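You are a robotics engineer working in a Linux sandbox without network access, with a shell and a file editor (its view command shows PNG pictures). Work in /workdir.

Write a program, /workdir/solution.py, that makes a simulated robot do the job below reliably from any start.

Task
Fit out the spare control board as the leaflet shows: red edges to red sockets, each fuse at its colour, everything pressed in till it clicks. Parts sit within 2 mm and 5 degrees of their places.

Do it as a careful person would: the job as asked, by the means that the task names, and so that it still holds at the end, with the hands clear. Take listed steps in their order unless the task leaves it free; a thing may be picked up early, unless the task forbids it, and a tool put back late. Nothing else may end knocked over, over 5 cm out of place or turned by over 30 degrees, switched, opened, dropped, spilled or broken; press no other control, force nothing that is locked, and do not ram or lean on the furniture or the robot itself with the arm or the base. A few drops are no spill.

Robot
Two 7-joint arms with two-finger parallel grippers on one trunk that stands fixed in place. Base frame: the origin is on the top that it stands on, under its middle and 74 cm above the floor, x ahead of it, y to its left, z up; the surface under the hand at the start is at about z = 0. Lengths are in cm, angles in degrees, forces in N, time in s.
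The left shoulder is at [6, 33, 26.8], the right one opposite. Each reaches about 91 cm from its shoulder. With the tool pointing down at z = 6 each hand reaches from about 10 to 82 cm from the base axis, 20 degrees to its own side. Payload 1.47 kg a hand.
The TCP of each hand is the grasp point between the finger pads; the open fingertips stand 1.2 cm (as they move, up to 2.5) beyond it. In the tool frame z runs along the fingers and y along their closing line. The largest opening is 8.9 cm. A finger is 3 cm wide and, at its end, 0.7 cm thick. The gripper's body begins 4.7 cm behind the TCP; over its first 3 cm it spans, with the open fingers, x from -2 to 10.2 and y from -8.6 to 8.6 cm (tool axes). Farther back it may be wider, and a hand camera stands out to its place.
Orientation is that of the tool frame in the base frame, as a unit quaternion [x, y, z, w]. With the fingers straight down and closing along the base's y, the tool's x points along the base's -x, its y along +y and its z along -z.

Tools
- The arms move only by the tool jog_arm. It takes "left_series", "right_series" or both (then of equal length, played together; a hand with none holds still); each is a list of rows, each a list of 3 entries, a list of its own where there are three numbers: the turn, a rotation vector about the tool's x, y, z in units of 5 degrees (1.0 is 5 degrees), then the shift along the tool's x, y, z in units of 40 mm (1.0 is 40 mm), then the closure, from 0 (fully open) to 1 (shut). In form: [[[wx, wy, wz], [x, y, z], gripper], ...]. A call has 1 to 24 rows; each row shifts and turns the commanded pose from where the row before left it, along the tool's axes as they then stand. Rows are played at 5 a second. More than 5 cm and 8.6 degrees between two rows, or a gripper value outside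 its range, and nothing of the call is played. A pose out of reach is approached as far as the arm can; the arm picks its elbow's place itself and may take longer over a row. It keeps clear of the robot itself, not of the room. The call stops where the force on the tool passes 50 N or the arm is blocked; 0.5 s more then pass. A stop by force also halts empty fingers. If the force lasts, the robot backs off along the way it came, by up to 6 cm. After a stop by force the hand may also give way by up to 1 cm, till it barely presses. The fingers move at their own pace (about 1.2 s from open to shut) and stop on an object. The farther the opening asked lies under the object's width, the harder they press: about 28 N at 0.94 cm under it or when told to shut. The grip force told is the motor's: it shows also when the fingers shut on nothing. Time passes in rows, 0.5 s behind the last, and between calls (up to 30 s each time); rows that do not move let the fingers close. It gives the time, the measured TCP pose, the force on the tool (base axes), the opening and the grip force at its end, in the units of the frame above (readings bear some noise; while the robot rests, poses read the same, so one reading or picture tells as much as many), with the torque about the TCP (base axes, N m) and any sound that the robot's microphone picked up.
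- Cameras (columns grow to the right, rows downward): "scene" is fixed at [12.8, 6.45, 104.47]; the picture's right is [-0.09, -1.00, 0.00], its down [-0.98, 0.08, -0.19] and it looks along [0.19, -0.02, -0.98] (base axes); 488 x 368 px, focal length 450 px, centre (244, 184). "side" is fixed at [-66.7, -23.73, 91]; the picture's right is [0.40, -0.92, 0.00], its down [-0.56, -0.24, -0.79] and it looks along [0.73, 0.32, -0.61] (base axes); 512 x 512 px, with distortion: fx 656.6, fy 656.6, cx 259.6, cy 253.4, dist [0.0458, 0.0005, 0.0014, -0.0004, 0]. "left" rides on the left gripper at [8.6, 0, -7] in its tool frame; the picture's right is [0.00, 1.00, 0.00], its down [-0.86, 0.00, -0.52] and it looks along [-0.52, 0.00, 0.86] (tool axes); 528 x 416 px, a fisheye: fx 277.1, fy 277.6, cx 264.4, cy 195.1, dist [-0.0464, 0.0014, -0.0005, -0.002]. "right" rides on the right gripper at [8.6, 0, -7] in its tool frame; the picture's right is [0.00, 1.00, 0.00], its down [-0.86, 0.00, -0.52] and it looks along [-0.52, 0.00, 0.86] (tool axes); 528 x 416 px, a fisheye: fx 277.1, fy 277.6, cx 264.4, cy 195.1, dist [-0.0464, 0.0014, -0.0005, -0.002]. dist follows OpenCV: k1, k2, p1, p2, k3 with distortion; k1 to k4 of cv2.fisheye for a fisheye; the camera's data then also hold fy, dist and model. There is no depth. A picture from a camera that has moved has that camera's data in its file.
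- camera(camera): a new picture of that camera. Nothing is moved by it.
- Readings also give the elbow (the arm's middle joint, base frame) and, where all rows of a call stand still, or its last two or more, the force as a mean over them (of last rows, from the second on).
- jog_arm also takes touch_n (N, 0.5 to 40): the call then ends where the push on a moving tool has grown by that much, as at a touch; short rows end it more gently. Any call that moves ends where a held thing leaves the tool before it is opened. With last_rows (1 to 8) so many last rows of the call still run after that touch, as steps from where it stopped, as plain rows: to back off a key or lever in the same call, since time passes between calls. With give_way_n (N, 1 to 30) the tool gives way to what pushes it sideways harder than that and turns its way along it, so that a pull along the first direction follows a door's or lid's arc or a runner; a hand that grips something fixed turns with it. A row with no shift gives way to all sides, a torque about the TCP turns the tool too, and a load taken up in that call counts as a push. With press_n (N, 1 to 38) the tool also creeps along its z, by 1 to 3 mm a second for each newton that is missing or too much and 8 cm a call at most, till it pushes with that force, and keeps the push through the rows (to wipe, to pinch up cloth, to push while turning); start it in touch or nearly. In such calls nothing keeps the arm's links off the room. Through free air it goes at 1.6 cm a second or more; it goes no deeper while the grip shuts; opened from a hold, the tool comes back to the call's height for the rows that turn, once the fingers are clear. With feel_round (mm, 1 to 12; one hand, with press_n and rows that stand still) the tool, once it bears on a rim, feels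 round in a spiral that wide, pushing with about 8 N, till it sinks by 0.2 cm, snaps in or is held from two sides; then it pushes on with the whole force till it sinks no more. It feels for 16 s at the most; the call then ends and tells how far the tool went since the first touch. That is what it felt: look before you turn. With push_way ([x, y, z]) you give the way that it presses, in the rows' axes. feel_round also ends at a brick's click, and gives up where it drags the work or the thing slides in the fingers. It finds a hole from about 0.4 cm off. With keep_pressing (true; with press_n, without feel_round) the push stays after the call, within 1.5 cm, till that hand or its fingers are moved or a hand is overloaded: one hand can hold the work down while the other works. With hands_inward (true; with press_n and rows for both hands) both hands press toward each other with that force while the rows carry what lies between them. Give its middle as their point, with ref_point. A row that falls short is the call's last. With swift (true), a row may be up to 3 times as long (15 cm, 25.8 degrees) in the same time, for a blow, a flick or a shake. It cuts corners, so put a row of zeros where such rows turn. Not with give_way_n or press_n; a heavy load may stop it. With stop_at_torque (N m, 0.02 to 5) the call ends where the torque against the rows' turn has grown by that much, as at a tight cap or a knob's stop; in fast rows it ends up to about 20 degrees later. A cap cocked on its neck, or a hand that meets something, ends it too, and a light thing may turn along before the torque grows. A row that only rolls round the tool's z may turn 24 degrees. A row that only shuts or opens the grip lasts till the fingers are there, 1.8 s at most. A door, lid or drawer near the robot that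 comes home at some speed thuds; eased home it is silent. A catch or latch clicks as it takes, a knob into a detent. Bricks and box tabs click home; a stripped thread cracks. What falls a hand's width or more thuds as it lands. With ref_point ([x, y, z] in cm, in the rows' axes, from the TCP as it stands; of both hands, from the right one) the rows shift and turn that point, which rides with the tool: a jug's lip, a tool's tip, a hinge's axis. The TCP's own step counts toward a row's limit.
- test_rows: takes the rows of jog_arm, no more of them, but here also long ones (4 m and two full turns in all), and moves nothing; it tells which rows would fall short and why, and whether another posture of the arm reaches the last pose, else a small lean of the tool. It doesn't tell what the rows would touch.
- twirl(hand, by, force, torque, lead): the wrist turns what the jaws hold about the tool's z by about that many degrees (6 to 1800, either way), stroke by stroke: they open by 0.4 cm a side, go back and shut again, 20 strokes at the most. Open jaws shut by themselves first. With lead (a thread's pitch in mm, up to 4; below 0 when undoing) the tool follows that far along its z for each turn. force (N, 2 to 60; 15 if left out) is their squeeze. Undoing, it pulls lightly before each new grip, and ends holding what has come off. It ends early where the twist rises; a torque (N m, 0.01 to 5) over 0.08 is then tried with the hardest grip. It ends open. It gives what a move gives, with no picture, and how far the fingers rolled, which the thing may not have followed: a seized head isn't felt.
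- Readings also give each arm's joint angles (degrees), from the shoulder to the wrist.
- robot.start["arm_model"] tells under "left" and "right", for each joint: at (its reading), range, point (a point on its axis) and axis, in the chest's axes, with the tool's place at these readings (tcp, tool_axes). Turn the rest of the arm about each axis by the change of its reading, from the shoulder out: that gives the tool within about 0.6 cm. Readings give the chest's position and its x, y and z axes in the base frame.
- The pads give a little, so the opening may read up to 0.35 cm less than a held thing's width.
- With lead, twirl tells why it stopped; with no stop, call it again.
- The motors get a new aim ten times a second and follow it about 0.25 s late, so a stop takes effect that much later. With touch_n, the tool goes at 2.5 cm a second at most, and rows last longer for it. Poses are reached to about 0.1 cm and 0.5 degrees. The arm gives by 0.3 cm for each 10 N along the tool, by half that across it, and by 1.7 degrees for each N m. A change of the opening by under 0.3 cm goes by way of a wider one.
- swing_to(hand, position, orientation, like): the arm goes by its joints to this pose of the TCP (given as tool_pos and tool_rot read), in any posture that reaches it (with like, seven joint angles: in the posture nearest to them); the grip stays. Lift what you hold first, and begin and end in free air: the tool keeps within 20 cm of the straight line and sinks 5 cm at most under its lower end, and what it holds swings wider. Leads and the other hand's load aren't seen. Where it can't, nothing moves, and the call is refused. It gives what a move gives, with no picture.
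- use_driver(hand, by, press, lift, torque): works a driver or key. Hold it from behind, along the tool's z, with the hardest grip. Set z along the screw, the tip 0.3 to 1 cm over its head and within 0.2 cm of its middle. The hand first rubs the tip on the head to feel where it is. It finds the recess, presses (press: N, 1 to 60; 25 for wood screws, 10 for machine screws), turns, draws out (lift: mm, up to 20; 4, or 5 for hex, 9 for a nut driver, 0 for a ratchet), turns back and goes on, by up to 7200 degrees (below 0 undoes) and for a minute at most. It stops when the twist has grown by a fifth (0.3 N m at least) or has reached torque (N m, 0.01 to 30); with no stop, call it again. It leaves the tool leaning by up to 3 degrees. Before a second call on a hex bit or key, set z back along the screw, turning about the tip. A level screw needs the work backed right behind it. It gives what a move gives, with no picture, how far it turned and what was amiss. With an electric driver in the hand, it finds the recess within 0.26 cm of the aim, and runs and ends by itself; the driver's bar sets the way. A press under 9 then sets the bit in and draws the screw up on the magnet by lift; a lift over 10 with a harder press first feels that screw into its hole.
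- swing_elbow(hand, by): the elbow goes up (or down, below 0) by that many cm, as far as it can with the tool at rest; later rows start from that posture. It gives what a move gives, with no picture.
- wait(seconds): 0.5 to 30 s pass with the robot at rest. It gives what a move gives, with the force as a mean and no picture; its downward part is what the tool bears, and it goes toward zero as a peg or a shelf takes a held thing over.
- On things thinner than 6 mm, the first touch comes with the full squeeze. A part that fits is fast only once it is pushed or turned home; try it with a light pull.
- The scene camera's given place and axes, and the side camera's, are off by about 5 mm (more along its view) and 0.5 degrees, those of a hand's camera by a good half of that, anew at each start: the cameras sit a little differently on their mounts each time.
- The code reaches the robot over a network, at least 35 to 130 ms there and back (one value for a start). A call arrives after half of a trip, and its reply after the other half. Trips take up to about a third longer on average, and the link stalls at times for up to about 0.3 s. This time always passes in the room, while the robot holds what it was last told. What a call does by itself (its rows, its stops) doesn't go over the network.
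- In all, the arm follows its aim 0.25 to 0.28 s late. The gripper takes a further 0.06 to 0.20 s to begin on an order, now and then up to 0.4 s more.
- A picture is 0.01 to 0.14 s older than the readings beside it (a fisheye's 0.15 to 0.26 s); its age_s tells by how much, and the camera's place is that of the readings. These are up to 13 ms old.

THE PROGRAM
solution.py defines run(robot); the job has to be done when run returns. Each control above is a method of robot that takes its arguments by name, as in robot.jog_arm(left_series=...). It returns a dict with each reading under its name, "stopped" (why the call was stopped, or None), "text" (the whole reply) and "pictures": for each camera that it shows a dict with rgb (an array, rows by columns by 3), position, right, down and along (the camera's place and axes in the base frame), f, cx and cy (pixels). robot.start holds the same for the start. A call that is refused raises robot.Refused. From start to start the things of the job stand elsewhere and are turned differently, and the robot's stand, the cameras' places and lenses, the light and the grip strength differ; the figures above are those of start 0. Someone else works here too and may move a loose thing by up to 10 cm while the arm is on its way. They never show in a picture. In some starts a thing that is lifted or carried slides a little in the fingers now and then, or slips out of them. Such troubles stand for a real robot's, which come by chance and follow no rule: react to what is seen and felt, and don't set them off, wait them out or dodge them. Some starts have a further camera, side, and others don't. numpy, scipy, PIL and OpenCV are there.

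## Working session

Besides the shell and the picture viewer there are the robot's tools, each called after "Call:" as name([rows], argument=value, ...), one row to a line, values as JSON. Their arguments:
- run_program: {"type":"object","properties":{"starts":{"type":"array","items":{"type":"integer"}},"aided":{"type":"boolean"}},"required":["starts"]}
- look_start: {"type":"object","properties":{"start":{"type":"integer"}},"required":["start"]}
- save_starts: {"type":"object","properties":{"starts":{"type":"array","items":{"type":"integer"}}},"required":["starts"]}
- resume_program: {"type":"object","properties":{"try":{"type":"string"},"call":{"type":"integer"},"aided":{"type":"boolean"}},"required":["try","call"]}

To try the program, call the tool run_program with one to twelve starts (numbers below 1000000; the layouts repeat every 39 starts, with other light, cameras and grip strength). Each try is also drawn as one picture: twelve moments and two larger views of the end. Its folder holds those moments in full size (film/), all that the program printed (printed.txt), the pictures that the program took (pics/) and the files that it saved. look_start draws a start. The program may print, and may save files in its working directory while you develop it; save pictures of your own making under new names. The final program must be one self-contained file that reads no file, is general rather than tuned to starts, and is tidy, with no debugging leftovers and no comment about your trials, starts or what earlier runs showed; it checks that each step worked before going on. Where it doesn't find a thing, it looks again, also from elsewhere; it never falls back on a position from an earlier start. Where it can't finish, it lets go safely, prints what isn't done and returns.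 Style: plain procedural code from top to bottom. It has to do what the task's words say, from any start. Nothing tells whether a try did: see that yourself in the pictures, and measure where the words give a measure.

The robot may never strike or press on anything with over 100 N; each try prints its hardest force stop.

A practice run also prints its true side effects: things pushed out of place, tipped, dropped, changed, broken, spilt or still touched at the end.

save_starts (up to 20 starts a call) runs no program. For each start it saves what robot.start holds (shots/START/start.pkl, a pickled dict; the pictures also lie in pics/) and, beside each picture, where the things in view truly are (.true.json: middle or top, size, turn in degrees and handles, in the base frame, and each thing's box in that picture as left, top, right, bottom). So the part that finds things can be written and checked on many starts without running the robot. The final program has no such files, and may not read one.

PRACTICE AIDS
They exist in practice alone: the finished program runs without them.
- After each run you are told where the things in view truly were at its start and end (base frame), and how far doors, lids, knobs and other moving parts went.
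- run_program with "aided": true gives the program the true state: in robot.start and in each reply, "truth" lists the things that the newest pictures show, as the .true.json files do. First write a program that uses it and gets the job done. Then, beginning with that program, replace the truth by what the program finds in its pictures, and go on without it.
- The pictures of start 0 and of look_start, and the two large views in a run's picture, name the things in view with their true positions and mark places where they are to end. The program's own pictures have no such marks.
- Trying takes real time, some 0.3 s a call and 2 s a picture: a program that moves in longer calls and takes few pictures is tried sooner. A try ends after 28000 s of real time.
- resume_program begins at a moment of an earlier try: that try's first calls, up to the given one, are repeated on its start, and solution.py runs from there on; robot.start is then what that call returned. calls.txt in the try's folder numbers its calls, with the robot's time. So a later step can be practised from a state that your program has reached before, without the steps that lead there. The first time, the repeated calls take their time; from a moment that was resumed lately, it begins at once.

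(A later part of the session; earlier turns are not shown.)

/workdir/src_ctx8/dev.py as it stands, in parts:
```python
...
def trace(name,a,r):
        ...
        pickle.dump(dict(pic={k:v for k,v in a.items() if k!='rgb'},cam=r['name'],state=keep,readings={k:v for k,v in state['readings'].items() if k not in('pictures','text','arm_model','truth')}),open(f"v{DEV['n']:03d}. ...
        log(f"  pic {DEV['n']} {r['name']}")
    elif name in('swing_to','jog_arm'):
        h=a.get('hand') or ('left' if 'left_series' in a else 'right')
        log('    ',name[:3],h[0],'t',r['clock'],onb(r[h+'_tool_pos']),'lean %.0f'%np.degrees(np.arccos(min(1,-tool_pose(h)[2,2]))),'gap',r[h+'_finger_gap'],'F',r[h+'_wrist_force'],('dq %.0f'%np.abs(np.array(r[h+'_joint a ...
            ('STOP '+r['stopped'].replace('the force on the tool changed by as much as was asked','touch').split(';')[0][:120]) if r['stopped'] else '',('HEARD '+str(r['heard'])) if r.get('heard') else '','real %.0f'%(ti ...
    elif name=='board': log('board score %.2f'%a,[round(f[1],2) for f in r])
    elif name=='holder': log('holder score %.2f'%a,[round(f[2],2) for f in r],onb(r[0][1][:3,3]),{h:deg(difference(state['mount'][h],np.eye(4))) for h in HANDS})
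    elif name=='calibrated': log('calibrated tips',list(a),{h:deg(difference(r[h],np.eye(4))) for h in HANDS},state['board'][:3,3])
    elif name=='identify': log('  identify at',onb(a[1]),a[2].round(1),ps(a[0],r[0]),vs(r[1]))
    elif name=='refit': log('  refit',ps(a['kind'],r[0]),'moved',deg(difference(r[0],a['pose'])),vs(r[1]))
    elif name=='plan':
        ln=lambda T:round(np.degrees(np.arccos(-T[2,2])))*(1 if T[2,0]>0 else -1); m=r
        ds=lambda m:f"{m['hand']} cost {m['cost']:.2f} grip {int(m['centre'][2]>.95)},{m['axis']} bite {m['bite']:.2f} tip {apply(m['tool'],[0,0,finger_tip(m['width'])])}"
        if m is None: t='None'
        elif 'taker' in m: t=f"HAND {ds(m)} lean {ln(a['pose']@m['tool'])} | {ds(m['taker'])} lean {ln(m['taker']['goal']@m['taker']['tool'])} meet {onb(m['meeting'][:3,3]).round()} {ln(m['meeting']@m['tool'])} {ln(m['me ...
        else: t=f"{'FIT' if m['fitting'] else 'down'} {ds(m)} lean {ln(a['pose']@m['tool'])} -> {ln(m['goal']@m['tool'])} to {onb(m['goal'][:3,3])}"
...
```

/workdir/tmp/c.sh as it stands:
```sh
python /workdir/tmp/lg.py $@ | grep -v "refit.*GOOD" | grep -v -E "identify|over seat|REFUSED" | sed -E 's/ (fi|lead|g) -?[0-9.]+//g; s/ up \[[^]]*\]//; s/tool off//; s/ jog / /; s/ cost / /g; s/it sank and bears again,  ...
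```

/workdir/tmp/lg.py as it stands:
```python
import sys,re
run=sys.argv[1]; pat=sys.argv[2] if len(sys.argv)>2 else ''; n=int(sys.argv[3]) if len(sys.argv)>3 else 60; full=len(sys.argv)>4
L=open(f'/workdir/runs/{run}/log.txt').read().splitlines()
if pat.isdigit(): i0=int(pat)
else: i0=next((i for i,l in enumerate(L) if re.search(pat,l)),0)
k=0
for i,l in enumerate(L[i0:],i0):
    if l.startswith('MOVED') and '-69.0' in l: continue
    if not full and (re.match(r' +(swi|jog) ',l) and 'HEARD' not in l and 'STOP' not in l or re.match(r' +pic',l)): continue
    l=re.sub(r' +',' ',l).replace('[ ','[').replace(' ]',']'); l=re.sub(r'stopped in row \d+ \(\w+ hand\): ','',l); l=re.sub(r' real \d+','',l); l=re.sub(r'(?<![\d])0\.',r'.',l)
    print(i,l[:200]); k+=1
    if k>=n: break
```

Call:
run_program(starts=[35,37,26,30,10,21,0,15,12,4], aided=true)

```text
start 35: the program ran to its end; ended at 239 s after 134 calls; force stops 0; side effects: none; picture: runs/027_start35/film.png
truly, at the start (base frame, cm): axis driver middle [29.2, 27.2, 1.1], turned -115.0 degrees; axis driver middle [50.2, 16.2, 1.1], turned -11.0 degrees; axis driver middle [39.7, 39.0, 1.1], turned -161.0 degrees; axis driver middle [35.3, 26.2, 1.1], turned -26.0 degrees; extruder driver middle [23.4, 31.2, 1.1], turned 45.0 degrees; blade fuse middle [11.7, -7.5, 0.9], turned 173.0 degrees; blade fuse middle [31.1, -3.3, 0.3], turned 158.0 degrees; blade fuse middle [35.7, 3.0, 0.3], turned -25.0 degrees; host module middle [17.9, 2.3, 1.6], turned 127.0 degrees; radio module middle [10.4, 3.9, 0.7], turned 159.0 degrees; terminal block middle [6.9, 14.4, 1.1], turned -164.0 degrees; fan bridge middle [17.3, 22.0, 2.0], turned -157.0 degrees; leaflet middle [56.1, -3.4, 13.3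], turned -134.0 degrees; driver holder middle [47.7, 26.5, 0.7], turned -135.0 degrees; module holder middle [17.3, -3.9, 0.7], turned -135.0 degrees
truly, at the end (base frame, cm): axis driver middle [29.2, 27.2, 1.1], turned -115.0 degrees; axis driver middle [50.2, 16.2, 1.1], turned -11.0 degrees; axis driver middle [39.7, 39.0, 1.1], turned -161.0 degrees; axis driver middle [35.3, 26.2, 1.1], turned -26.0 degrees; extruder driver middle [23.4, 31.2, 1.1], turned 45.0 degrees; blade fuse middle [11.7, -7.5, 0.9], turned 173.0 degrees; blade fuse middle [31.1, -3.3, 0.3], turned 158.0 degrees; blade fuse middle [35.7, 3.0, 0.3], turned -25.0 degrees; host module middle [31.8, 17.7, 2.8], turned -135.0 degrees; radio module middle [27.8, 13.8, 2.5], turned -134.0 degrees; terminal block middle [6.9, 14.4, 1.1], turned -164.0 degrees; fan bridge middle [33.7, 12.4, 3.7], turned -135.0 degrees; module holder middle [17.3, -3.9, 0.7], turned -135.0 degrees; leaflet middle [56.1, -3.4, 13.3], turned -134.0 degrees
All parts are fitted.

start 37: the program ran to its end; ended at 312 s after 152 calls; force stops 0; side effects: none; picture: runs/027_start37/film.png
truly, at the start (base frame, cm): axis driver middle [28.7, 31.5, 0.7], turned 122.0 degrees; axis driver middle [46.1, 49.2, 1.1], turned 162.0 degrees; axis driver middle [45.0, 15.7, 1.1], turned -119.0 degrees; axis driver middle [45.0, 4.6, 1.1], turned -102.0 degrees; extruder driver middle [42.2, 9.6, 0.7], turned -169.0 degrees; blade fuse middle [40.8, 3.8, 0.3], turned -105.0 degrees; blade fuse middle [45.8, -8.3, 0.3], turned -60.0 degrees; blade fuse middle [29.2, -1.6, 0.9], turned 136.0 degrees; host module middle [18.7, 21.4, 1.0], turned 125.0 degrees; radio module middle [24.7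, 12.5, 1.0], turned -110.0 degrees; terminal block middle [23.4, -2.8, 1.1], turned 171.0 degrees; fan bridge middle [46.1, 34.9, 2.0], turned 85.0 degrees; module holder middle [34.9, -5.0, 0.7], turned -78.0 degrees; driver holder middle [25.9, 41.1, 0.7], turned -68.0 degrees; leaflet middle [62.8, 15.7, 13.3], turned -91.0 degrees
truly, at the end (base frame, cm): axis driver middle [28.7, 31.5, 0.7], turned 122.0 degrees; axis driver middle [46.1, 49.2, 1.1], turned 162.0 degrees; axis driver middle [45.0, 15.7, 1.1], turned -119.0 degrees; axis driver middle [45.0, 4.6, 1.1], turned -102.0 degrees; extruder driver middle [42.2, 9.6, 0.7], turned -169.0 degrees; blade fuse middle [40.8, 3.8, 0.3], turned -105.0 degrees; blade fuse middle [45.8, -8.3, 0.3], turned -60.0 degrees; blade fuse middle [29.2, -1.6, 0.9], turned 136.0 degrees; host module middle [29.9, 20.0, 2.9], turned -91.0 degrees; radio module middle [30.0, 14.4, 2.5], turned -90.0 degrees; terminal block middle [23.4, -2.8, 1.1], turned 171.0 degrees; fan bridge middle [35.0, 17.6, 3.7], turned 90.0 degrees; guide wheel middle [33.5, -50.0, 0.5], turned -90.0 degrees; round spacer middle [39.5, -62.0, 0.5], turned -90.0 degrees; guide wheel middle [33.5, -62.0, 0.5], turned -90.0 degrees; slotted rail middle [46.0, -67.0, 1.0], turned -90.0 degrees
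All parts are fitted.

start 26: the program ran to its end; ended at 236 s after 125 calls; force stops 0; side effects: none; picture: runs/027_start26/film.png
truly, at the start (base frame, cm): axis driver middle [21.3, 28.9, 1.1], turned -57.0 degrees; axis driver middle [37.1, 44.6, 1.1], turned 148.0 degrees; axis driver middle [31.9, 26.4, 0.7], turned -172.0 degrees; axis driver middle [30.4, 35.9, 1.1], turned -161.0 degrees; extruder driver middle [58.9, 42.3, 1.1], turned -164.0 degrees; blade fuse middle [17.2, 20.9, 0.3], turned -19.0 degrees; blade fuse middle [7.7, 11.7, 0.3], turned -92.0 degrees; blade fuse middle [14.3, 9.5, 0.3], turned -116.0 degrees; host module middle [30.6, -6.0, 1.0], turned -117.0 degrees; radio module middle [17.3, -1.3, 1.5], turned -176.0 degrees; terminal block middle [48.0, 16.7, 1.1], turned -165.0 degrees; fan bridge middle [43.8, 6.0, 2.0], turned -133.0 degrees; leaflet middle [58.6, -0.1, 13.3], turned -131.0 degrees; module holder middle [20.9, -0.4, 0.7], turned -135.0 degrees; driver holder middle [51.3, 30.1, 0.7], turned -135.0 degrees
truly, at the end (base frame, cm): axis driver middle [21.3, 28.9, 1.1], turned -57.0 degrees; axis driver middle [37.1, 44.6, 1.1], turned 148.0 degrees; axis driver middle [31.9, 26.4, 0.7], turned -172.0 degrees; axis driver middle [30.4, 35.9, 1.1], turned -161.0 degrees; extruder driver middle [58.9, 42.3, 1.1], turned -164.0 degrees; blade fuse middle [17.2, 20.9, 0.3], turned -19.0 degrees; blade fuse middle [7.7, 11.7, 0.3], turned -92.0 degrees; blade fuse middle [14.3, 9.5, 0.3], turned -116.0 degrees; host module middle [35.3, 21.3, 2.8], turned -135.0 degrees; radio module middle [31.3, 17.3, 2.5], turned -136.0 degrees; terminal block middle [48.0, 16.7, 1.1], turned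 -165.0 degrees; fan bridge middle [37.2, 16.0, 3.7], turned -135.0 degrees; leaflet middle [58.6, -0.1, 13.3], turned -131.0 degrees; module holder middle [20.9, -0.4, 0.7], turned -135.0 degrees
All parts are fitted.

start 30: the program ran to its end; ended at 482 s after 245 calls; force stops 0; side effects: none; picture: runs/027_start30/film.png
truly, at the start (base frame, cm): axis driver middle [20.5, 29.2, 1.0], turned -18.0 degrees; axis driver middle [22.1, 19.3, 1.1], turned -50.0 degrees; axis driver middle [47.6, 42.0, 1.1], turned 140.0 degrees; axis driver middle [35.5, 33.2, 1.1], turned -7.0 degrees; extruder driver middle [40.8, 28.2, 1.1], turned -54.0 degrees; blade fuse middle [44.2, -8.3, 0.3], turned -84.0 degrees; blade fuse middle [19.6, -14.5, 0.3], turned -75.0 degrees; blade fuse middle [25.0, -6.0, 0.3], turned -13.0 degrees; host module middle [14.3, 19.3, 1.0], turned -64.0 degrees; radio module middle [44.4, 14.3, 0.7], turned -88.0 degrees; terminal block middle [45.8, -1.4, 1.1], turned 0.0 degrees; fan bridge middle [45.4, 8.5, 2.0], turned 2.0 degrees; leaflet middle [63.4, 16.0, 13.3], turned -90.0 degrees; module holder middle [35.0, -5.5, 0.7], turned -90.0 degrees; driver holder middle [25.3, 41.0, 0.7], turned -92.0 degrees
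truly, at the end (base frame, cm): axis driver middle [20.5, 29.2, 1.0], turned -18.0 degrees; axis driver middle [22.1, 19.3, 1.1], turned -50.0 degrees; axis driver middle [47.6, 42.0, 1.1], turned 140.0 degrees; axis driver middle [35.5, 33.2, 1.1], turned -7.0 degrees; extruder driver middle [40.8, 28.2, 1.1], turned -54.0 degrees; blade fuse middle [44.2, -8.3, 0.3], turned -84.0 degrees; blade fuse middle [19.6, -14.5, 0.3], turned -75.0 degrees; blade fuse middle [25.0, -6.0, 0.3], turned -13.0 degrees; host module middle [30.0, 20.0, 3.0], turned -90.0 degrees; radio module middle [30.0, 14.4, 2.5], turned -91.0 degrees; terminal block middle [45.8, -1.4, 1.1], turned 0.0 degrees; fan bridge middle [35.0, 17.6, 3.7], turned 90.0 degrees; guide wheel middle [33.5, -50.0, 0.5], turned -90.0 degrees; round spacer middle [39.5, -62.0, 0.5], turned -90.0 degrees; guide wheel middle [33.5, -62.0, 0.5], turned -90.0 degrees; slotted rail middle [46.0, -67.0, 1.0], turned -90.0 degrees
All parts are fitted.

start 10: the program ran to its end; ended at 290 s after 150 calls; force stops 0; side effects: none; picture: runs/027_start10/film.png
truly, at the start (base frame, cm): axis driver middle [22.5, 15.8, 0.7], turned -29.0 degrees; axis driver middle [46.2, 17.6, 1.1], turned -25.0 degrees; axis driver middle [19.3, 14.8, 1.1], turned 109.0 degrees; axis driver middle [16.8, 50.7, 1.1], turned -106.0 degrees; extruder driver middle [42.8, 50.0, 1.1], turned 160.0 degrees; blade fuse middle [19.3, 7.0, 0.3], turned 83.0 degrees; blade fuse middle [42.7, -14.0, 0.9], turned 36.0 degrees; blade fuse middle [21.5, 1.5, 0.3], turned 105.0 degrees; host module middle [44.7, 4.4, 1.3], turned 105.0 degrees; radio module middle [17.2, 22.9, 0.7], turned 31.0 degrees;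 terminal block middle [25.0, -15.2, 1.1], turned -67.0 degrees; fan bridge middle [45.1, 32.6, 2.0], turned 83.0 degrees; module holder middle [43.0, -6.5, 0.7], turned -81.0 degrees; leaflet middle [61.5, 24.7, 13.3], turned -90.0 degrees; driver holder middle [35.0, 37.5, 0.7], turned -90.0 degrees
truly, at the end (base frame, cm): axis driver middle [22.5, 15.8, 0.7], turned -29.0 degrees; axis driver middle [46.2, 17.6, 1.1], turned -25.0 degrees; axis driver middle [19.3, 14.8, 1.1], turned 109.0 degrees; axis driver middle [16.8, 50.7, 1.1], turned -106.0 degrees; extruder driver middle [42.8, 50.0, 1.1], turned 160.0 degrees; blade fuse middle [19.3, 7.0, 0.3], turned 83.0 degrees; blade fuse middle [42.7, -14.0, 0.9], turned 36.0 degrees; blade fuse middle [21.5, 1.5, 0.3], turned 105.0 degrees; host module middle [30.0, 20.0, 2.8], turned -90.0 degrees; radio module middle [30.0, 14.4, 2.5], turned -90.0 degrees; terminal block middle [25.0, -15.2, 1.1], turned -67.0 degrees; fan bridge middle [35.0, 17.6, 3.7], turned 90.0 degrees; guide wheel middle [33.5, -50.0, 0.5], turned -90.0 degrees; round spacer middle [39.5, -62.0, 0.5], turned -90.0 degrees; guide wheel middle [33.5, -62.0, 0.5], turned -90.0 degrees; slotted rail middle [46.0, -67.0, 1.0], turned -90.0 degrees
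All parts are fitted.

start 21: the program ran to its end; ended at 289 s after 159 calls; force stops 0; side effects: none; picture: runs/027_start21/film.png
truly, at the start (base frame, cm): axis driver middle [44.6, 13.8, 1.1], turned -99.0 degrees; axis driver middle [42.4, 26.6, 0.7], turned 139.0 degrees; axis driver middle [25.0, 9.4, 0.7], turned 11.0 degrees; axis driver middle [64.7, 32.0, 1.1], turned 114.0 degrees; extruder driver middle [36.4, 0.6, 1.1], turned 25.0 degrees; blade fuse middle [31.9, -10.7, 0.3], turned 32.0 degrees; blade fuse middle [28.6, -13.7, 0.3], turned 88.0 degrees; blade fuse middle [27.8, -0.1, 0.5], turned 50.0 degrees; host module middle [10.5, -4.1, 1.3], turned 137.0 degrees; radio module middle [12.7, -17.0, 0.7], turned -50.0 degrees; terminal block middle [19.6, 12.4, 1.1], turned -34.0 degrees; fan bridge middle [23.9, 23.8, 2.0], turned -13.0 degrees; leaflet middle [58.9, 1.3, 13.3], turned -140.0 degrees; module holder middle [19.9, 0.6, 0.7], turned -135.0 degrees; driver holder middle [53.4, 26.5, 0.7], turned -133.0 degrees
truly, at the end (base frame, cm): axis driver middle [44.6, 13.8, 1.1], turned -99.0 degrees; axis driver middle [42.4, 26.6, 0.7], turned 139.0 degrees; axis driver middle [25.0, 9.4, 0.7], turned 11.0 degrees; axis driver middle [64.7, 32.0, 1.1], turned 114.0 degrees; extruder driver middle [36.4, 0.6, 1.1], turned 25.0 degrees; blade fuse middle [31.9, -10.7, 0.3], turned 32.0 degrees; blade fuse middle [28.6, -13.7, 0.3], turned 88.0 degrees; blade fuse middle [27.8, -0.1, 0.5], turned 50.0 degrees; host module middle [35.3, 21.3, 2.8], turned -134.0 degrees; radio module middle [31.4, 17.3, 2.5], turned -135.0 degrees; terminal block middle [19.6, 12.4, 1.1], turned -34.0 degrees; fan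 bridge middle [37.2, 16.0, 3.7], turned 45.0 degrees; leaflet middle [58.9, 1.3, 13.3], turned -140.0 degrees; module holder middle [19.9, 0.6, 0.7], turned -135.0 degrees
All parts are fitted.

start 0: the program ran to its end; ended at 297 s after 153 calls; force stops 0; side effects: none; picture: runs/027_start0/film.png
truly, at the start (base frame, cm): axis driver middle [43.5, 8.3, 1.1], turned -58.0 degrees; axis driver middle [45.8, 23.6, 1.7], turned 96.0 degrees; axis driver middle [39.4, 32.9, 1.1], turned -125.0 degrees; axis driver middle [22.0, 18.4, 1.1], turned 117.0 degrees; extruder driver middle [56.2, 22.2, 1.1], turned -82.0 degrees; blade fuse middle [23.9, -17.9, 0.3], turned -15.0 degrees; blade fuse middle [20.1, -19.7, 0.3], turned -130.0 degrees; blade fuse middle [21.9, -5.1, 0.7], turned 121.0 degrees; host module middle [37.6, -0.4, 1.0], turned 65.0 degrees; radio module middle [19.8, 25.8, 0.7], turned 1.0 degrees; terminal block middle [29.8, -5.8, 1.1], turned -139.0 degrees; fan bridge middle [30.7, 37.0, 2.0], turned -116.0 degrees; driver holder middle [51.3, 30.1, 0.7], turned -135.0 degrees; leaflet middle [56.1, -5.2, 13.3], turned -135.0 degrees; module holder middle [20.0, 0.9, 0.7], turned -142.0 degrees
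truly, at the end (base frame, cm): axis driver middle [43.5, 8.3, 1.1], turned -58.0 degrees; axis driver middle [45.8, 23.6, 1.7], turned 96.0 degrees; axis driver middle [39.4, 32.9, 1.1], turned -125.0 degrees; axis driver middle [22.0, 18.4, 1.1], turned 117.0 degrees; extruder driver middle [56.2, 22.2, 1.1], turned -82.0 degrees; blade fuse middle [23.9, -17.9, 0.3], turned -15.0 degrees; blade fuse middle [20.1, -19.7, 0.3], turned -130.0 degrees; blade fuse middle [21.9, -5.1, 0.7], turned 121.0 degrees; host module middle [35.3, 21.2, 2.8], turned -135.0 degrees; radio module middle [31.3, 17.3, 2.5], turned -135.0 degrees; terminal block middle [29.8, -5.8, 1.1], turned -139.0 degrees; fan bridge middle [37.2, 16.0, 3.7], turned -135.0 degrees; leaflet middle [56.1, -5.2, 13.3], turned -135.0 degrees; module holder middle [20.0, 0.9, 0.7], turned -142.0 degrees
All parts are fitted.

start 15: the program ran to its end; ended at 283 s after 154 calls; force stops 0; side effects: none; picture: runs/027_start15/film.png
truly, at the start (base frame, cm): axis driver middle [19.8, 15.3, 1.1], turned 79.0 degrees; axis driver middle [27.7, 52.3, 1.1], turned -30.0 degrees; axis driver middle [14.5, 0.0, 1.1], turned -96.0 degrees; axis driver middle [50.9, 27.6, 0.7], turned 85.0 degrees; extruder driver middle [42.1, 19.2, 1.1], turned 156.0 degrees; blade fuse middle [16.4, -6.2, 0.3], turned 38.0 degrees; blade fuse middle [24.3, -8.2, 0.3], turned 71.0 degrees; blade fuse middle [21.0, 7.5, 0.3], turned 117.0 degrees; host module middle [45.0, -2.8, 1.0], turned 83.0 degrees; radio module middle [9.3, 5.4, 0.7], turned -92.0 degrees; terminal block middle [33.1, -20.8, 1.1], turned -172.0 degrees; fan bridge middle [45.9, 10.1, 2.0], turned -140.0 degrees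; driver holder middle [43.6, 38.3, 0.7], turned -82.0 degrees; leaflet middle [63.4, 16.0, 13.3], turned -90.0 degrees; module holder middle [35.0, -5.5, 0.7], turned -90.0 degrees
truly, at the end (base frame, cm): axis driver middle [19.8, 15.3, 1.1], turned 79.0 degrees; axis driver middle [27.7, 52.3, 1.1], turned -30.0 degrees; axis driver middle [14.5, 0.0, 1.1], turned -96.0 degrees; axis driver middle [50.9, 27.6, 0.7], turned 85.0 degrees; extruder driver middle [42.1, 19.2, 1.1], turned 156.0 degrees; blade fuse middle [16.4, -6.2, 0.3], turned 38.0 degrees; blade fuse middle [24.3, -8.2, 0.3], turned 71.0 degrees; blade fuse middle [21.0, 7.5, 0.3], turned 117.0 degrees; host module middle [29.9, 20.0, 2.9], turned -90.0 degrees; radio module middle [29.9, 14.4, 2.5], turned -90.0 degrees; terminal block middle [33.1, -20.8, 1.1], turned -172.0 degrees; fan bridge middle [35.0, 17.6, 3.7], turned -90.0 degrees; guide wheel middle [33.5, -50.0, 0.5], turned -90.0 degrees; round spacer middle [39.5, -62.0, 0.5], turned -90.0 degrees; guide wheel middle [33.5, -62.0, 0.5], turned -90.0 degrees; slotted rail middle [46.0, -67.0, 1.0], turned -90.0 degrees
All parts are fitted.

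start 12: the program ran to its end; ended at 997 s after 546 calls; force stops 0; side effects: none; picture: runs/027_start12/film.png
truly, at the start (base frame, cm): axis driver middle [4.3, 47.7, 1.1], turned -133.0 degrees; axis driver middle [15.3, 11.4, 1.7], turned 134.0 degrees; axis driver middle [28.7, 33.5, 1.1], turned 89.0 degrees; axis driver middle [27.7, 45.9, 1.1], turned -46.0 degrees; extruder driver middle [11.9, 39.7, 0.7], turned 29.0 degrees; blade fuse middle [8.9, 4.7, 0.3], turned 148.0 degrees; blade fuse middle [7.4, -11.7, 0.3], turned -36.0 degrees; blade fuse middle [24.5, -5.8, 1.2], turned -110.0 degrees; host module middle [28.5, 7.3, 1.0], turned 65.0 degrees; radio module middle [25.2, 18.5, 1.0], turned 83.0 degrees; terminal block middle [-0.7, 17.4, 1.1], turned 2.0 degrees; fan bridge middle [32.4, 21.2, 2.0], turned -112.0 degrees; leaflet middle [48.4, 21.0, 13.3], turned -90.0 degrees; module holder middle [20.0, -0.5, 0.7], turned -90.0 degrees; driver holder middle [20.0, 42.5, 0.7], turned -90.0 degrees
truly, at the end (base frame, cm): axis driver middle [4.3, 47.7, 1.1], turned -133.0 degrees; axis driver middle [15.3, 11.4, 1.7], turned 134.0 degrees; axis driver middle [28.7, 33.5, 1.1], turned 89.0 degrees; axis driver middle [27.7, 45.9, 1.1], turned -46.0 degrees; extruder driver middle [11.9, 39.7, 0.7], turned 29.0 degrees; blade fuse middle [8.9, 4.7, 0.3], turned 148.0 degrees; blade fuse middle [7.4, -11.7, 0.3], turned -36.0 degrees; blade fuse middle [24.5, -5.8, 1.2], turned -110.0 degrees; host module middle [28.5, 7.3, 1.0], turned 65.0 degrees; radio module middle [51.9, 46.8, 0.7], turned 57.0 degrees; terminal block middle [-0.7, 17.4, 1.1], turned 2.0 degrees; fan bridge middle [32.4, 21.2, 2.0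], turned -112.0 degrees; leaflet middle [48.4, 21.0, 13.3], turned -90.0 degrees; driver holder middle [20.0, 42.5, 0.7], turned -90.0 degrees; guide wheel middle [18.5, -45.0, 0.5], turned -90.0 degrees; leaflet middle [45.8, -69.0, 13.3], turned -90.0 degrees
Not fitted: radio module, host module, fan bridge

start 4: the program ran to its end; ended at 477 s after 260 calls; force stops 0; side effects: none; picture: runs/027_start4/film.png
truly, at the start (base frame, cm): axis driver middle [55.6, 29.8, 0.7], turned 173.0 degrees; axis driver middle [32.1, 31.0, 1.1], turned -56.0 degrees; axis driver middle [55.6, 19.4, 1.1], turned 136.0 degrees; axis driver middle [47.1, 13.0, 1.1], turned 156.0 degrees; extruder driver middle [60.1, 22.3, 1.1], turned -177.0 degrees; blade fuse middle [18.5, 12.2, 0.3], turned -49.0 degrees; blade fuse middle [13.9, -1.5, 0.6], turned 165.0 degrees; blade fuse middle [23.4, 20.0, 0.3], turned -38.0 degrees; host module middle [31.0, -1.4, 1.4], turned -99.0 degrees; radio module middle [10.0, 11.3, 0.7], turned 55.0 degrees; terminal block middle [12.5, 2.7, 1.1], turned 166.0 degrees; fan bridge middle [22.2, 27.9, 2.0], turned -150.0 degrees; leaflet middle [55.2, -2.2, 13.3], turned -136.0 degrees; driver holder middle [48.3, 33.8, 0.7], turned -131.0 degrees; module holder middle [21.5, -3.7, 0.7], turned -142.0 degrees
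truly, at the end (base frame, cm): axis driver middle [55.6, 29.8, 0.7], turned 173.0 degrees; axis driver middle [32.1, 31.0, 1.1], turned -56.0 degrees; axis driver middle [55.6, 19.4, 1.1], turned 136.0 degrees; axis driver middle [47.1, 13.0, 1.1], turned 156.0 degrees; extruder driver middle [60.1, 22.3, 1.1], turned -177.0 degrees; blade fuse middle [18.5, 12.2, 0.3], turned -49.0 degrees; blade fuse middle [13.9, -1.5, 0.6], turned 165.0 degrees; blade fuse middle [23.4, 20.0, 0.3], turned -38.0 degrees; host module middle [35.3, 21.2, 2.8], turned -135.0 degrees; radio module middle [31.4, 17.3, 2.5], turned -135.0 degrees; terminal block middle [12.5, 2.7, 1.1], turned 166.0 degrees; fan bridge middle [37.2, 16.0, 3.7], turned -135.0 degrees; leaflet middle [55.2, -2.2, 13.3], turned -136.0 degrees; module holder middle [21.5, -3.7, 0.7], turned -142.0 degrees
All parts are fitted.
```

```bash
cd /workdir; python tmp/sm.py 027 | cut -c1-600; for s in 12; do W=175 sh tmp/c.sh 027_start$s 0 400 | grep -E "PLAN|STOP|HEARD|held|refit|at grasp|TRAVEL" | head -50; done
```

```text
027_start0 92:radi Fl Roo!S | 133:host Fl oo!S | 177:fan Fl oo!S
027_start4 84:radi Fr  | 89:radi dl  | 122:radi Fl oo!S | 156:host Fl oo(slip)Ix7!S | 287:fan Fl bIIi | 310:fan Fl oo!S
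027_start10 90:radi Fr oo!S | 127:host Fr oo!S | 165:fan Fl oo!S
027_start12 120:radi Fl ox6(thud)(slip)Ix5 | 243:radi N III | 257:radi N III | 272:radi N iII | 291:radi N Ix4iIx4 | 420:radi N I | 436:radi N I | 456:radi N I | 470:radi N I | 483:radi N I | 503:radi N I | 518:radi N IiI | 571:radi N I | 585:radi N I | 600:radi N I | 614:radi N I | 629:radi N I | 644:radi N I | 663:radi N I | 682:radi N 
027_start15 91:radi Fr oo!S | 127:host Fr oo!S | 166:fan Fl oo!S
027_start21 91:radi Fl oo!S | 129:host dl  | 152:host Fl oo!S | 189:fan Fl oo!S
027_start26 69:radi Fr oo!S | 106:host Fr oo!S | 142:fan Fr oo!S
027_start30 75:radi Fr oo!S | 111:host Fr bII | 142:host Fr bII | 179:host Fr o | 221:host Fl ox4!S | 291:fan Fl oo!S
027_start35 78:radi Fr oo!S | 113:host Fr oo!S | 150:fan Fr oo!S
027_start37 101:radi Fr oo!S | 136:host Fr oo!S | 174:fan Fl oo!S
120 PLAN radio module [2.59 7.69 1.09] [err 0,3,8 tilt 42/41] FIT left 4.38 grip 1,0 bite .23 tip [. -.73 1.94] lean -7 -> 34 to [1.7 -2.6 1.8]
130  at grasp  [-.04 -.07 -.07 -.17 .02 .1]
137  held change [.16 -.02 -.01 -.16 6.01 -.3] slid .01 sh .95 hue .50 GOOD was [err -2,-3,12 tilt 0/1] now [err 0,-8,21 tilt 6/1]
141  held change [.02 . -.01 -.05 .39 .08] slid .06 sh .92 hue .50 GOOD was [err 4,-5,24 tilt 0/7] now [err 4,-6,25 tilt 1/7]
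144  at grasp  [-.02 -.05 .75 -.14 .29 -.11]
145  l t 216.8 [1.64 -2.18 6.32] lean 28 gap 1.48 F [-.1, .2, 1.6] STOP touch
153  held change [.06 -. -.01 -.13 1.3 .06] slid .11 sh .90 hue .50 GOOD was [err 4,-9,20 tilt 0/7] now [err 4,-12,24 tilt 2/7]
157  at grasp  [-.01 .02 .84 .07 .16 -.04]
158  l t 240.8 [1.62 -2.01 6.36] lean 26 gap 1.48 F [-.8, -.1, 1.5] STOP touch
165  held change [.5 . .47 .11 22.97 -.06] slid .41 sh .88 hue .50 GOOD was [err 1,-12,25 tilt 0/8] now [err 2,-50,0 tilt 23/8]
168  at grasp  [.01 .02 .76 -.09 -.03 .11]
169  l t 263.8 [1.65 -3.38 6.3] lean 4 gap 1.48 F [-.5, -.6, .7] STOP touch
179  held change [-.06 . .01 . -4.36 .01] slid .03 sh .72 hue .50 bad was [err -2,-21,-30 tilt 0/17] now [err -2,-21,-31 tilt 4/17]
182  at grasp  [.01 -.06 .78 .12 .04 -.01]
183  l t 290.6 [1.63 -2.99 6.08] lean 8 gap 1.48 F [.5, .2, 1.8] STOP touch
191  held change [.01 . -. .01 .65 .] slid .02 sh .67 hue .50 bad was [err -1,-30,-29 tilt 0/12] now [err -2,-30,-29 tilt 0/12]
196  at grasp  [-.02 -.03 .7 .15 -.2 .03]
197  l t 301.6 [1.75 -2.94 6.12] lean 7 gap 1.48 F [.0, -.2, 1.2] STOP touch
207  swi l t 314.7 [-25.97 16.81 16.56] lean 9 gap .0 F [-.4, .4, .1] dq 2 STOP stopped (left hand): the held thing left the tool HEARD thud
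208  TRAVEL left stopped zone [-4. -27. -16. 153. -20. 55. 58.] [11.22 6.42 4.11] [-38. -4. -4. 146. -12. 40. 107.] [4.34 9.36 4.11]
243 PLAN radio module [-25.74 34.36 .71] [err -4,-1,1 tilt 180/180] None
257 PLAN radio module [-25.72 34.39 .71] [err -2,2,2 tilt 180/180] None
272 PLAN radio module [-25.73 34.39 .7] [err -3,2,0 tilt 180/180] None
291 PLAN radio module [-25.75 34.34 .71] [err -5,-3,2 tilt 180/180] None
420 PLAN radio module [-25.74 34.36 .71] [err -5,-1,1 tilt 180/180] None
436 PLAN radio module [-25.76 34.36 .72] [err -7,-1,2 tilt 180/180] None
456 PLAN radio module [-25.75 34.37 .71] [err -5,-1,2 tilt 180/180] None
470 PLAN radio module [-25.74 34.38 .71] [err -5,0,2 tilt 180/180] None
483 PLAN radio module [-25.72 34.38 .71] [err -2,1,1 tilt 180/180] None
503 PLAN radio module [-25.76 34.35 .71] [err -7,-3,1 tilt 180/180] None
518 PLAN radio module [-25.76 34.35 .71] [err -6,-3,2 tilt 180/180] None
571 PLAN radio module [-25.78 34.32 .72] [err -8,-6,2 tilt 180/180] None
585 PLAN radio module [-25.74 34.36 .7] [err -4,-1,0 tilt 180/180] None
600 PLAN radio module [-25.78 34.39 .72] [err -8,2,2 tilt 180/180] None
614 PLAN radio module [-25.74 34.39 .72] [err -4,1,2 tilt 180/180] None
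629 PLAN radio module [-25.74 34.35 .7] [err -4,-2,1 tilt 180/180] None
644 PLAN radio module [-25.73 34.39 .71] [err -4,2,2 tilt 180/180] None
663 PLAN radio module [-25.75 34.39 .71] [err -5,2,2 tilt 180/180] None
682 PLAN radio module [-25.77 34.36 .72] [err -7,-1,2 tilt 180/180] None
```

```bash
cd /workdir && for s in 0 4 10 15 21 26 30 35 37; do grep -A45 "^PLAN radio.*FIT" runs/027_start$s/log.txt | grep -E "PLAN radio|held change|pushed|SEATED\? radio" | sed -E 's/ +/ /g; s/PLAN.*FIT/FIT/; s/ to \[.*//; s/held change.*now//; s/pushed tool off (\[ ?[^ ]+ [^ ]+ [^ ]+).*/p\1/; s/SEATED.*(\[err.*\]) sh.*/S\1/' | tr '\n' ' ' | cut -c1-330; echo; done; W=175 sh tmp/c.sh 027_start4 84 12;  W=175 sh tmp/c.sh 027_start4 156 45
```

```text
FIT left cost 5.15 grip 1,0 bite 0.23 tip [0. 1.1 1.75] lean 25 -> 25   [err -3,-35,-1 tilt 4/1]   [err -3,-19,2 tilt 12/5]  p[-0.01 -0.01 0.39  p[ 0. -0.04 -0.15 S[err 2,-13,6 tilt 2/0] 

FIT right cost 8.56 grip 1,0 bite 0.24 tip [ 0. -1.15 2.38] lean 60 -> 59 PLAN radio module [ 20.93 -13.53 0.73] up [-0.01 -0.01 1. ] [err -6,2,-2 tilt 1/0] down left cost 6.94 grip 0,1 bite 0.60 tip [0.04 0. 0.49] lean 5 -> 5   [err 0,9,-6 tilt 1/0] FIT left cost 1.77 grip 1,0 bite 0.28 tip [0. 0.73 1.14] lean 0 -> 0   [err -1,

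FIT right cost 2.18 grip 1,0 bite 0.24 tip [0. 1.12 1.51] lean -14 -> -15   [err 6,17,0 tilt 5/0]   [err 2,-1,1 tilt 3/4]  p[-0.02 0. 0.56  p[ 0.02 -0.03 0.07 S[err 2,5,-3 tilt 1/0] 

FIT right cost 1.75 grip 1,0 bite 0.29 tip [ 0. -0.6 1.13] lean 0 -> 0   [err -2,2,-2 tilt 1/0]   [err 1,6,0 tilt 1/1]  p[ 0. 0.03 0.37  p[ 0.03 0.03 -0.07 S[err 2,0,1 tilt 2/1] 

FIT left cost 2.99 grip 1,0 bite 0.24 tip [ 0. -1.41 1.54] lean -16 -> -16   [err 2,18,9 tilt 3/0]   [err -2,7,0 tilt 3/3]  p[ 0.01 0.05 0.47  p[-0. 0.04 -0.06 S[err 4,0,2 tilt 1/0] 

FIT right cost 2.23 grip 1,0 bite 0.28 tip [ 0. -0.7 1.14] lean -8 -> 0   [err -10,3,4 tilt 1/0]   [err -4,7,4 tilt 0/0]  p[ 0.04 -0.02 0.48  p[ 0.09 -0.08 0.03 S[err -14,-5,-2 tilt 2/0] 

FIT right cost 2.25 grip 1,0 bite 0.28 tip [ 0. -0.46 1.14] lean 1 -> 0   [err -10,1,-2 tilt 1/0]   [err -11,4,2 tilt 0/1]  p[ 0.04 0.02 0.46  p[ 0.07 0.03 -0.01 S[err -5,-2,0 tilt 2/0] 

FIT right cost 4.67 grip 1,0 bite 0.23 tip [0. 1.24 1.74] lean -25 -> -25   [err -1,-1,-1 tilt 0/0]   [err 2,1,0 tilt 0/0]  p[-0.01 -0.04 0.49  p[-0. -0.11 0.04 S[err 1,1,1 tilt 1/0] 

FIT right cost 2.71 grip 1,0 bite 0.23 tip [ 0. -1.22 1.81] lean 12 -> -28   [err -5,3,-3 tilt 2/3]   [err -5,-3,1 tilt 0/1]  p[ 0.04 0.01 0.38  p[ 0.06 0.1 -0.04 S[err -6,-3,3 tilt 1/1] 

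84 PLAN radio module [20.93 -13.53 .73] [err -6,2,-2 tilt 1/0] FIT right 8.56 grip 1,0 bite .24 tip [. -1.15 2.38] lean 60 -> 59 to [1.7 -2.6 1.8]
88  TRAVEL right astray [7. -30. -3. 81. -135. -92. 142.] [20.81 7. .94] [-24. -87. 98. 91. 29. 95. 102.] [5.14 9.54 2.28]
89 PLAN radio module [20.93 -13.53 .73] [err -6,2,-2 tilt 1/0] down left 6.94 grip 0,1 bite .60 tip [.04 . .49] lean 5 -> 5 to [-21.2 -14.6 -.01]
91  TRAVEL right astray [63. -31. -18. 88. -152. -27. 122.] [20.81 4. 4.07] [15. -35. . 130. . 85. -90.] [20.81 3.84 4.08]
107  at grasp  [-.07 -.03 -.01 .17 -.34 -.15]
117  held change [-.03 .01 -.01 -.08 -.7 .1] slid .02 sh .92 hue .50 GOOD was [err -1,11,-6 tilt 0/0] now [err 0,9,-6 tilt 1/0]
119  l t 190.7 [-21.13 -14.83 2.96] lean 5 gap 2.81 F [-.2, .5, .9] STOP touch
122 PLAN radio module [-21.12 -14.64 .71] [err 12,7,-148 tilt 0/0] FIT left 1.77 grip 1,0 bite .28 tip [. .73 1.14] lean 0 -> 0 to [1.7 -2.6 1.8]
156 PLAN host module [15.25 10.38 1.77] [err 3,7,33 tilt 10/10] FIT left .56 grip 1,0 bite .72 tip [. .11 1.44] lean 6 -> -4 to [-3.9 -2.6 1.8]
167  at grasp  [.02 -.01 -.01 .13 .14 .05]
176  held change [-.44 -.01 -.02 .81 -14.38 -.32] slid .12 sh .62 hue .87 bad was [err -9,-20,33 tilt 0/4] now [err -10,-3,35 tilt 14/4]
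178  l t 262.6 [-3.9 -2.16 7.01] lean 8 gap 3.4 F [-.1, .6, -.4] STOP touch
180  held change [.28 -.03 .05 1.11 10.95 -.19] slid .06 sh .60 hue .87 GOOD was [err -4,2,31 tilt 2/13] now [err -3,-7,29 tilt 9/13]
183  at grasp  [-.04 -.05 .84 -.13 -.02 .16]
184  l t 266.1 [-3.89 -2.64 6.59] lean 2 gap 3.4 F [1.0, 1.5, .8] STOP touch
185  pushed  [-.07 -.06 .8 -.09 -.13 .16]
186  l t 273.5 [-3.06 -2.99 6.7] lean 2 gap .0 F [-.3, -.7, -.1] STOP the held thing left the tool
187  pushed  [.76 -.42 .91 -.34 -.11 .63]
263 holder score .64 [.55, .54, .52, .71] [23.3 5.18 .04] {'left': array([.17, .12, -.02, -.5 , .16, .06]), 'right': array([.17, -.22, 1.16, -.13, .24, -.26])}
264 holder score .62 [.5, .6, .5, .49] [-21.99 -2.26 -.02] {'left': array([.17, .12, -.02, -.5 , .16, .06]), 'right': array([.17, -.22, 1.16, -.13, .24, -.26])}
276  off seat .11 .24 6.1
282  l t 408.0 [-4.14 -2.59 6.31] lean 0 gap .0 F [-.2, -.6, .6] STOP touch HEARD snap
285 SEATED? host module [-3.94 -2.55 2.85] [err -8,0,4 tilt 0/0] sh .76 hue .89 GOOD
286  off seat .06 .00 .4
287 PLAN fan bridge [.62 -16.52 2.01] [err 2,5,0 tilt 0/0] FIT left 1.58 grip 1,1 bite .94 tip [-.44 . 2.36] lean -25 -> -25 to [-1.5 2.5 1.58]
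293  refit fan bridge [.74 -16.65 1.99] moved [-.19 .02 -.02 .25 .38 .26] sh -5.73 hue .89 bad
310 PLAN fan bridge [-8.2 -20.07 1.99] [err -2,0,-2 tilt 1/0] FIT left 1.09 grip 1,1 bite .93 tip [-.45 . 2.38] lean -25 -> -25 to [-1.5 2.5 1.58]
320  at grasp  [-. -.03 -. -.18 -.22 -.09]
327  held change [-.02 -. . .29 -.12 .06] slid .02 sh .92 hue .92 GOOD was [err 0,6,-4 tilt 0/0] now [err 2,7,-3 tilt 0/0]
```

```bash
cd /workdir && W=175 sh tmp/c.sh 027_start30 111 50
```

```text
111 PLAN host module [-3.22 -18.19 1.07] [err -7,3,6 tilt 0/0] FIT right 2.33 grip 1,0 bite .59 tip [. -1.02 2.14] lean 35 -> 35 to [-3.9 -2.6 1.8]
119  refit host module [-3.19 -18.23 1.07] [err -3,-2,6 tilt 1/0] moved [-.05 -.05 -.01 -.9 .24 -.28] sh -.12 hue .91 bad
142 PLAN host module [-3.22 -18.21 1.04] [err -7,0,3 tilt 0/0] FIT right 2.61 grip 1,0 bite .59 tip [. -1.14 2.12] lean 35 -> 35 to [-3.9 -2.6 1.8]
152  refit host module [-3.2 -18.22 1.07] [err -4,-1,6 tilt 0/0] moved [-.01 -.03 .03 -.53 -.17 .03] sh -.19 hue .91 bad
179 PLAN host module [-3.2 -18.2 1.06] [err -4,2,5 tilt 0/0] FIT right 2.68 grip 1,0 bite .60 tip [. -1.01 2.12] lean 35 -> 35 to [-3.9 -2.6 1.8]
194  at grasp  [.01 .04 -.01 -. -.19 -.]
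201  held change [.68 . .37 .22 16.86 .22] slid .48 sh .50 hue .16 bad was [err -7,-11,2 tilt 0/2] now [err -9,-58,6 tilt 17/2]
205  held change [-.04 . -.03 .13 -.51 .08] slid .02 sh .03 hue .16 bad was [err -10,-55,-10 tilt 0/19] now [err -11,-51,-9 tilt 1/19]
212  held change [-.39 . -.23 .15 -.49 -.02] slid .23 sh .61 hue .83 GOOD was [err 17,-51,-8 tilt 0/19] now [err -2,-12,1 tilt 1/19]
214  r t 310.3 [11.42 -14.97 4.6] lean 19 gap 3.39 F [.1, .0, .1] STOP touch
215  r t 311.3 [11.42 -14.97 4.6] lean 19 gap 3.39 F [.2, -.4, .4] STOP touch
221 PLAN host module [11.22 -14.61 1.49] [err 7,-20,47 tilt 1/0] FIT left 1.02 grip 1,0 bite .65 tip [. -.53 1.69] lean -16 -> -15 to [-3.9 -2.6 1.8]
236  at grasp  [.14 -.08 .04 .24 .08 .05]
243  held change [.16 .01 .1 .83 .54 -.01] slid .13 sh .70 hue .83 GOOD was [err -12,22,35 tilt 0/2] now [err -9,34,21 tilt 1/2]
247  held change [-.09 .04 .09 -.66 -1.12 .35] slid .08 sh .60 hue .88 GOOD was [err -6,37,27 tilt 0/3] now [err -4,27,21 tilt 1/3]
251  at grasp  [-.01 .02 .8 .35 -.29 .27]
252  l t 357.8 [-3.94 -2.54 6.89] lean 14 gap 3.39 F [-.8, -.2, 1.2] STOP touch
253  pushed  [-.01 .02 .8 .35 -.31 .15]
255  pushed  [.17 .4 .22 -.58 1.49 -.19]
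257  pushed  [.19 .4 .2 -.58 1.76 .12]
262  held change [-.01 . .06 -.06 1.29 -.21] slid .06 sh .59 hue .88 GOOD was [err -8,15,21 tilt 0/1] now [err -8,11,16 tilt 1/1]
266  at grasp  [.02 -.02 .71 -.23 -.06 -.21]
267  l t 385.0 [-3.92 -2.66 6.81] lean 16 gap 3.39 F [.1, .1, .4] STOP touch
268  pushed  [.01 -.03 .66 -.11 -.17 -.2]
270  pushed  [-.01 .11 .28 -1.39 -.84 -1.72]
272  pushed  [-.02 .22 .24 -1.51 -.72 -.82]
277  held change [-.18 .01 .05 -.04 -3.6 -.26] slid .03 sh .69 hue .88 GOOD was [err -4,32,-9 tilt 1/9] now [err -4,20,-10 tilt 4/9]
281  at grasp  [-.05 -.05 .77 .34 -.25 .01]
282  l t 413.1 [-3.83 -2.38 6.53] lean 12 gap 3.39 F [.3, -.7, .3] STOP touch
283  pushed  [.09 .02 .36 .11 .22 .08]
284  l t 430.2 [-3.81 -2.35 6.19] lean 11 gap 3.39 F [-1.1, .1, .9] STOP sank HEARD snap
285  pushed  [.11 .05 .02 .45 .61 .5]
289 SEATED? host module [-3.87 -2.58 2.88] [err -1,-6,-13 tilt 5/5] sh .80 hue .90 GOOD
```

```bash
cd /workdir && for d in runs/023_start* runs/027_start*; do echo -n "${d#runs/} "; grep -h "^calibrated" $d/log.txt | sed -E "s/calibrated tips//; s/array//g; s/ +/ /g; s/'//g; s/0\././g" | cut -c1-170; done; python tmp/lg.py 027_start4 0 75 f | grep -v " jog " | grep -E "pic|TRAV|board" | cut -c1-130 | tr '\n' ';'
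```

```text
023_start10  [left, right] {left: ([ .21, .26, -.59, -.19, .11, .08]), right: ([-.27, .03, -.1 , -.57, -.12, .11])} [32.56 16.08 -.05]
023_start11  [left, right] {left: ([-.36, .05, .19, -.32, .02, -.12]), right: ([-.1 , -.17, -.2 , .08, .06, .09])} [34.33 16.67 -.01]
023_start12  [left, right] {left: ([-. , .19, -.14, -.09, -.04, .06]), right: ([-.01, -.24, -.01, -.19, .11, -.02])} [17.55 21.08 -.02]
023_start21  [left, right] {left: ([-. , -.12, .16, .05, .5 , .04]), right: ([ .17, .17, .18, -.38, -. , -.07])} [34.4 16.66 -. ]
023_start26  [left, right] {left: ([ .11, .4 , -.08, -.42, .1 , .11]), right: ([-.22, . , .55, .15, .11, .08])} [34.41 16.72 -.01]
023_start30  [right] {left: ([-.15, -.29, -.43, -.34, .05, .14]), right: ([ .11, -.1 , .29, -.28, .01, .04])} [32.51 16.14 -.01]
023_start35  [left, right] {left: ([ .29, -.32, -.36, -.01, .23, -.38]), right: ([ .33, -.14, .41, -.13, .07, -.45])} [3.83 13.13 -. ]
023_start37  [left, right] {left: ([ .15, .03, .22, -.28, -.13, -.03]), right: ([ .08, .34, .41, -.33, -.16, .44])} [32.51 16.14 .01]
027_start0  [left, right] {left: ([ .01, .13, -.21, -.4 , .18, .16]), right: ([-.2 , -.07, .08, -.08, -.07, -.03])} [34.29 16.7 .04]
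027_start10  [left, right] {left: ([ .19, .25, -.62, -.18, .2 , .01]), right: ([-.27, .04, -.07, -.58, -.1 , .06])} [32.55 16.08 -.05]
027_start12  [left, right] {left: ([-.01, .19, -.15, -.08, -.02, -.01]), right: ([-.03, -.26, -.03, -.24, .16, -.1 ])} [17.54 21.09 -.01]
027_start15  [left, right] {left: ([-.15, .1 , .31, -.17, .02, -.24]), right: ([ .07, -.06, -.02, -.09, .25, .12])} [32.48 16.07 -.01]
027_start21  [left, right] {left: ([ . , -.1 , .2 , .04, .49, .08]), right: ([ .18, .17, .18, -.39, -.04, -.03])} [34.38 16.66 -. ]
027_start26  [left, right] {left: ([ .11, .4 , -.07, -.38, .13, .09]), right: ([-.22, . , .58, .16, .03, -. ])} [34.41 16.72 -.04]
027_start30  [right] {left: ([-.16, -.29, -.41, -.34, .07, .1 ]), right: ([ .11, -.1 , .3 , -.26, .02, .01])} [32.51 16.15 -.02]
027_start35  [left, right] {left: ([ .32, -.32, -.33, -.03, .2 , -.39]), right: ([ .33, -.14, .41, -.12, .07, -.46])} [3.83 13.14 -.02]
027_start37  [left, right] {left: ([ .16, .02, .21, -.3 , -.17, -.01]), right: ([ .09, .32, .42, -.45, -.22, .49])} [32.5 16.12 .02]
027_start4  [left, right] {left: ([ .17, .12, -.02, -.5 , .16, .06]), right: ([ .17, -.22, 1.16, -.13, .24, -.26])} [34.4 16.67 -.02]
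1  pic 1 left;3  pic 2 right;4 board score .86 [.84, .79];7  pic 3 left;12  pic 4 left;14  pic 5 left;16  pic 6 left;18  pic 7 left;20  pic 8 left;27  pic 9 right;29  pic 10 right;33  pic 11 right;39  pic 12 right;42  pic 13 right;44  pic 14 right;52  pic 15 right;58  pic 16 left;63  pic 17 left;66  pic 18 left;70  pic 19 left;72  pic 20 left;
```

```bash
cd /workdir && grep -n -E "host|holder" runs/027_start4/log.txt | head -14 | sed -E 's/ +/ /g' | cut -c1-230; sed -n 157,168p runs/027_start4/log.txt | grep pic; sed -n 40,75p runs/027_start4/log.txt | grep -n pic | tr '\n' ' '
```

```text
47:holder score 0.66 [0.47, 0.68, 0.54, 0.49] [-21.99 -2.27 -0.01] {'left': array([ 0.17, 0.12, -0.02, -0.5 , 0.16, 0.06]), 'right': array([ 0.17, -0.22, 1.16, -0.13, 0.24, -0.26])}
48:holder score 0.59 [0.35, 0.29, 0.31, 0.5] [23.5 5.2 0.04] {'left': array([ 0.17, 0.12, -0.02, -0.5 , 0.16, 0.06]), 'right': array([ 0.17, -0.22, 1.16, -0.13, 0.24, -0.26])}
68: identify at [16.4 12.2 0.74] [6.1 0. 0. 0. 0.1 2.4 0. 0. 0. ] host module [15.21 10.3 1.45] up [ 0.07 -0.16 0.99] [err -1,-1,1 tilt 10/10] sh 0.85 fi 0.82 hue 0.89 lead 0.61 g 1598 GOOD
69: refit host module [15.25 10.38 1.77] up [ 0.06 -0.15 0.99] [err 3,7,33 tilt 10/10] moved [ 0.03 -0.07 0.32 0.91 -0.17 -0.08] sh 0.71 fi 0.59 hue 0.89 lead 0.69 g 1260 GOOD
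157:PLAN host module [15.25 10.38 1.77] up [ 0.06 -0.15 0.99] [err 3,7,33 tilt 10/10] FIT left cost 0.56 grip 1,0 bite 0.72 tip [0. 0.11 1.44] lean 6 -> -4 to [-3.9 -2.6 1.8]
163: refit host module [15.26 10.12 1.77] up [ 0.05 -0.17 0.99] [err 4,-18,33 tilt 10/10] moved [-0.2 0.19 0. 0.84 0.51 -0.05] sh 0.88 fi 0.69 hue 0.90 lead 0.42 g 933 GOOD
166: refit host module [15.28 10.11 1.75] up [ 0.03 -0.15 0.99] [err 6,-20,31 tilt 9/10] moved [-0.01 0.01 -0.03 0.49 -0.72 0.11] sh 0.74 fi 0.60 hue 0.89 lead 0.40 g 487 GOOD
264:holder score 0.64 [0.55, 0.54, 0.52, 0.71] [23.3 5.18 0.04] {'left': array([ 0.17, 0.12, -0.02, -0.5 , 0.16, 0.06]), 'right': array([ 0.17, -0.22, 1.16, -0.13, 0.24, -0.26])}
265:holder score 0.62 [0.5, 0.6, 0.5, 0.49] [-21.99 -2.26 -0.02] {'left': array([ 0.17, 0.12, -0.02, -0.5 , 0.16, 0.06]), 'right': array([ 0.17, -0.22, 1.16, -0.13, 0.24, -0.26])}
275: identify at [-5.6 -3. 2.27] [4.6 0. 0.1 0. 0. 2.9 0.5 0. 0.1] host module [-4.01 -2.58 3.09] up [0.11 0.01 0.99] [err -1,-3,-2 tilt 6/6] sh 0.75 fi 0.82 hue 0.89 lead 0.73 g 1623 GOOD
276: refit host module [-4.01 -2.58 3.09] up [0.11 0.01 0.99] [err -1,-3,-2 tilt 6/6] moved [-0. 0. 0. 0.02 0.03 -0.01] sh 0.75 fi 0.82 hue 0.89 lead 0.73 g 1624 GOOD
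286:SEATED? host module [-3.94 -2.55 2.85] up [-0.01 -0. 1. ] [err -8,0,4 tilt 0/0] sh 0.76 fi 0.84 hue 0.89 lead 0.27 g 277 GOOD
  pic 31 left
  pic 32 left
1:  pic 12 right 4:  pic 13 right 6:  pic 14 right 14:  pic 15 right 20:  pic 16 left 25:  pic 17 left 28:  pic 18 left 32:  pic 19 left 34:  pic 20 left 
```

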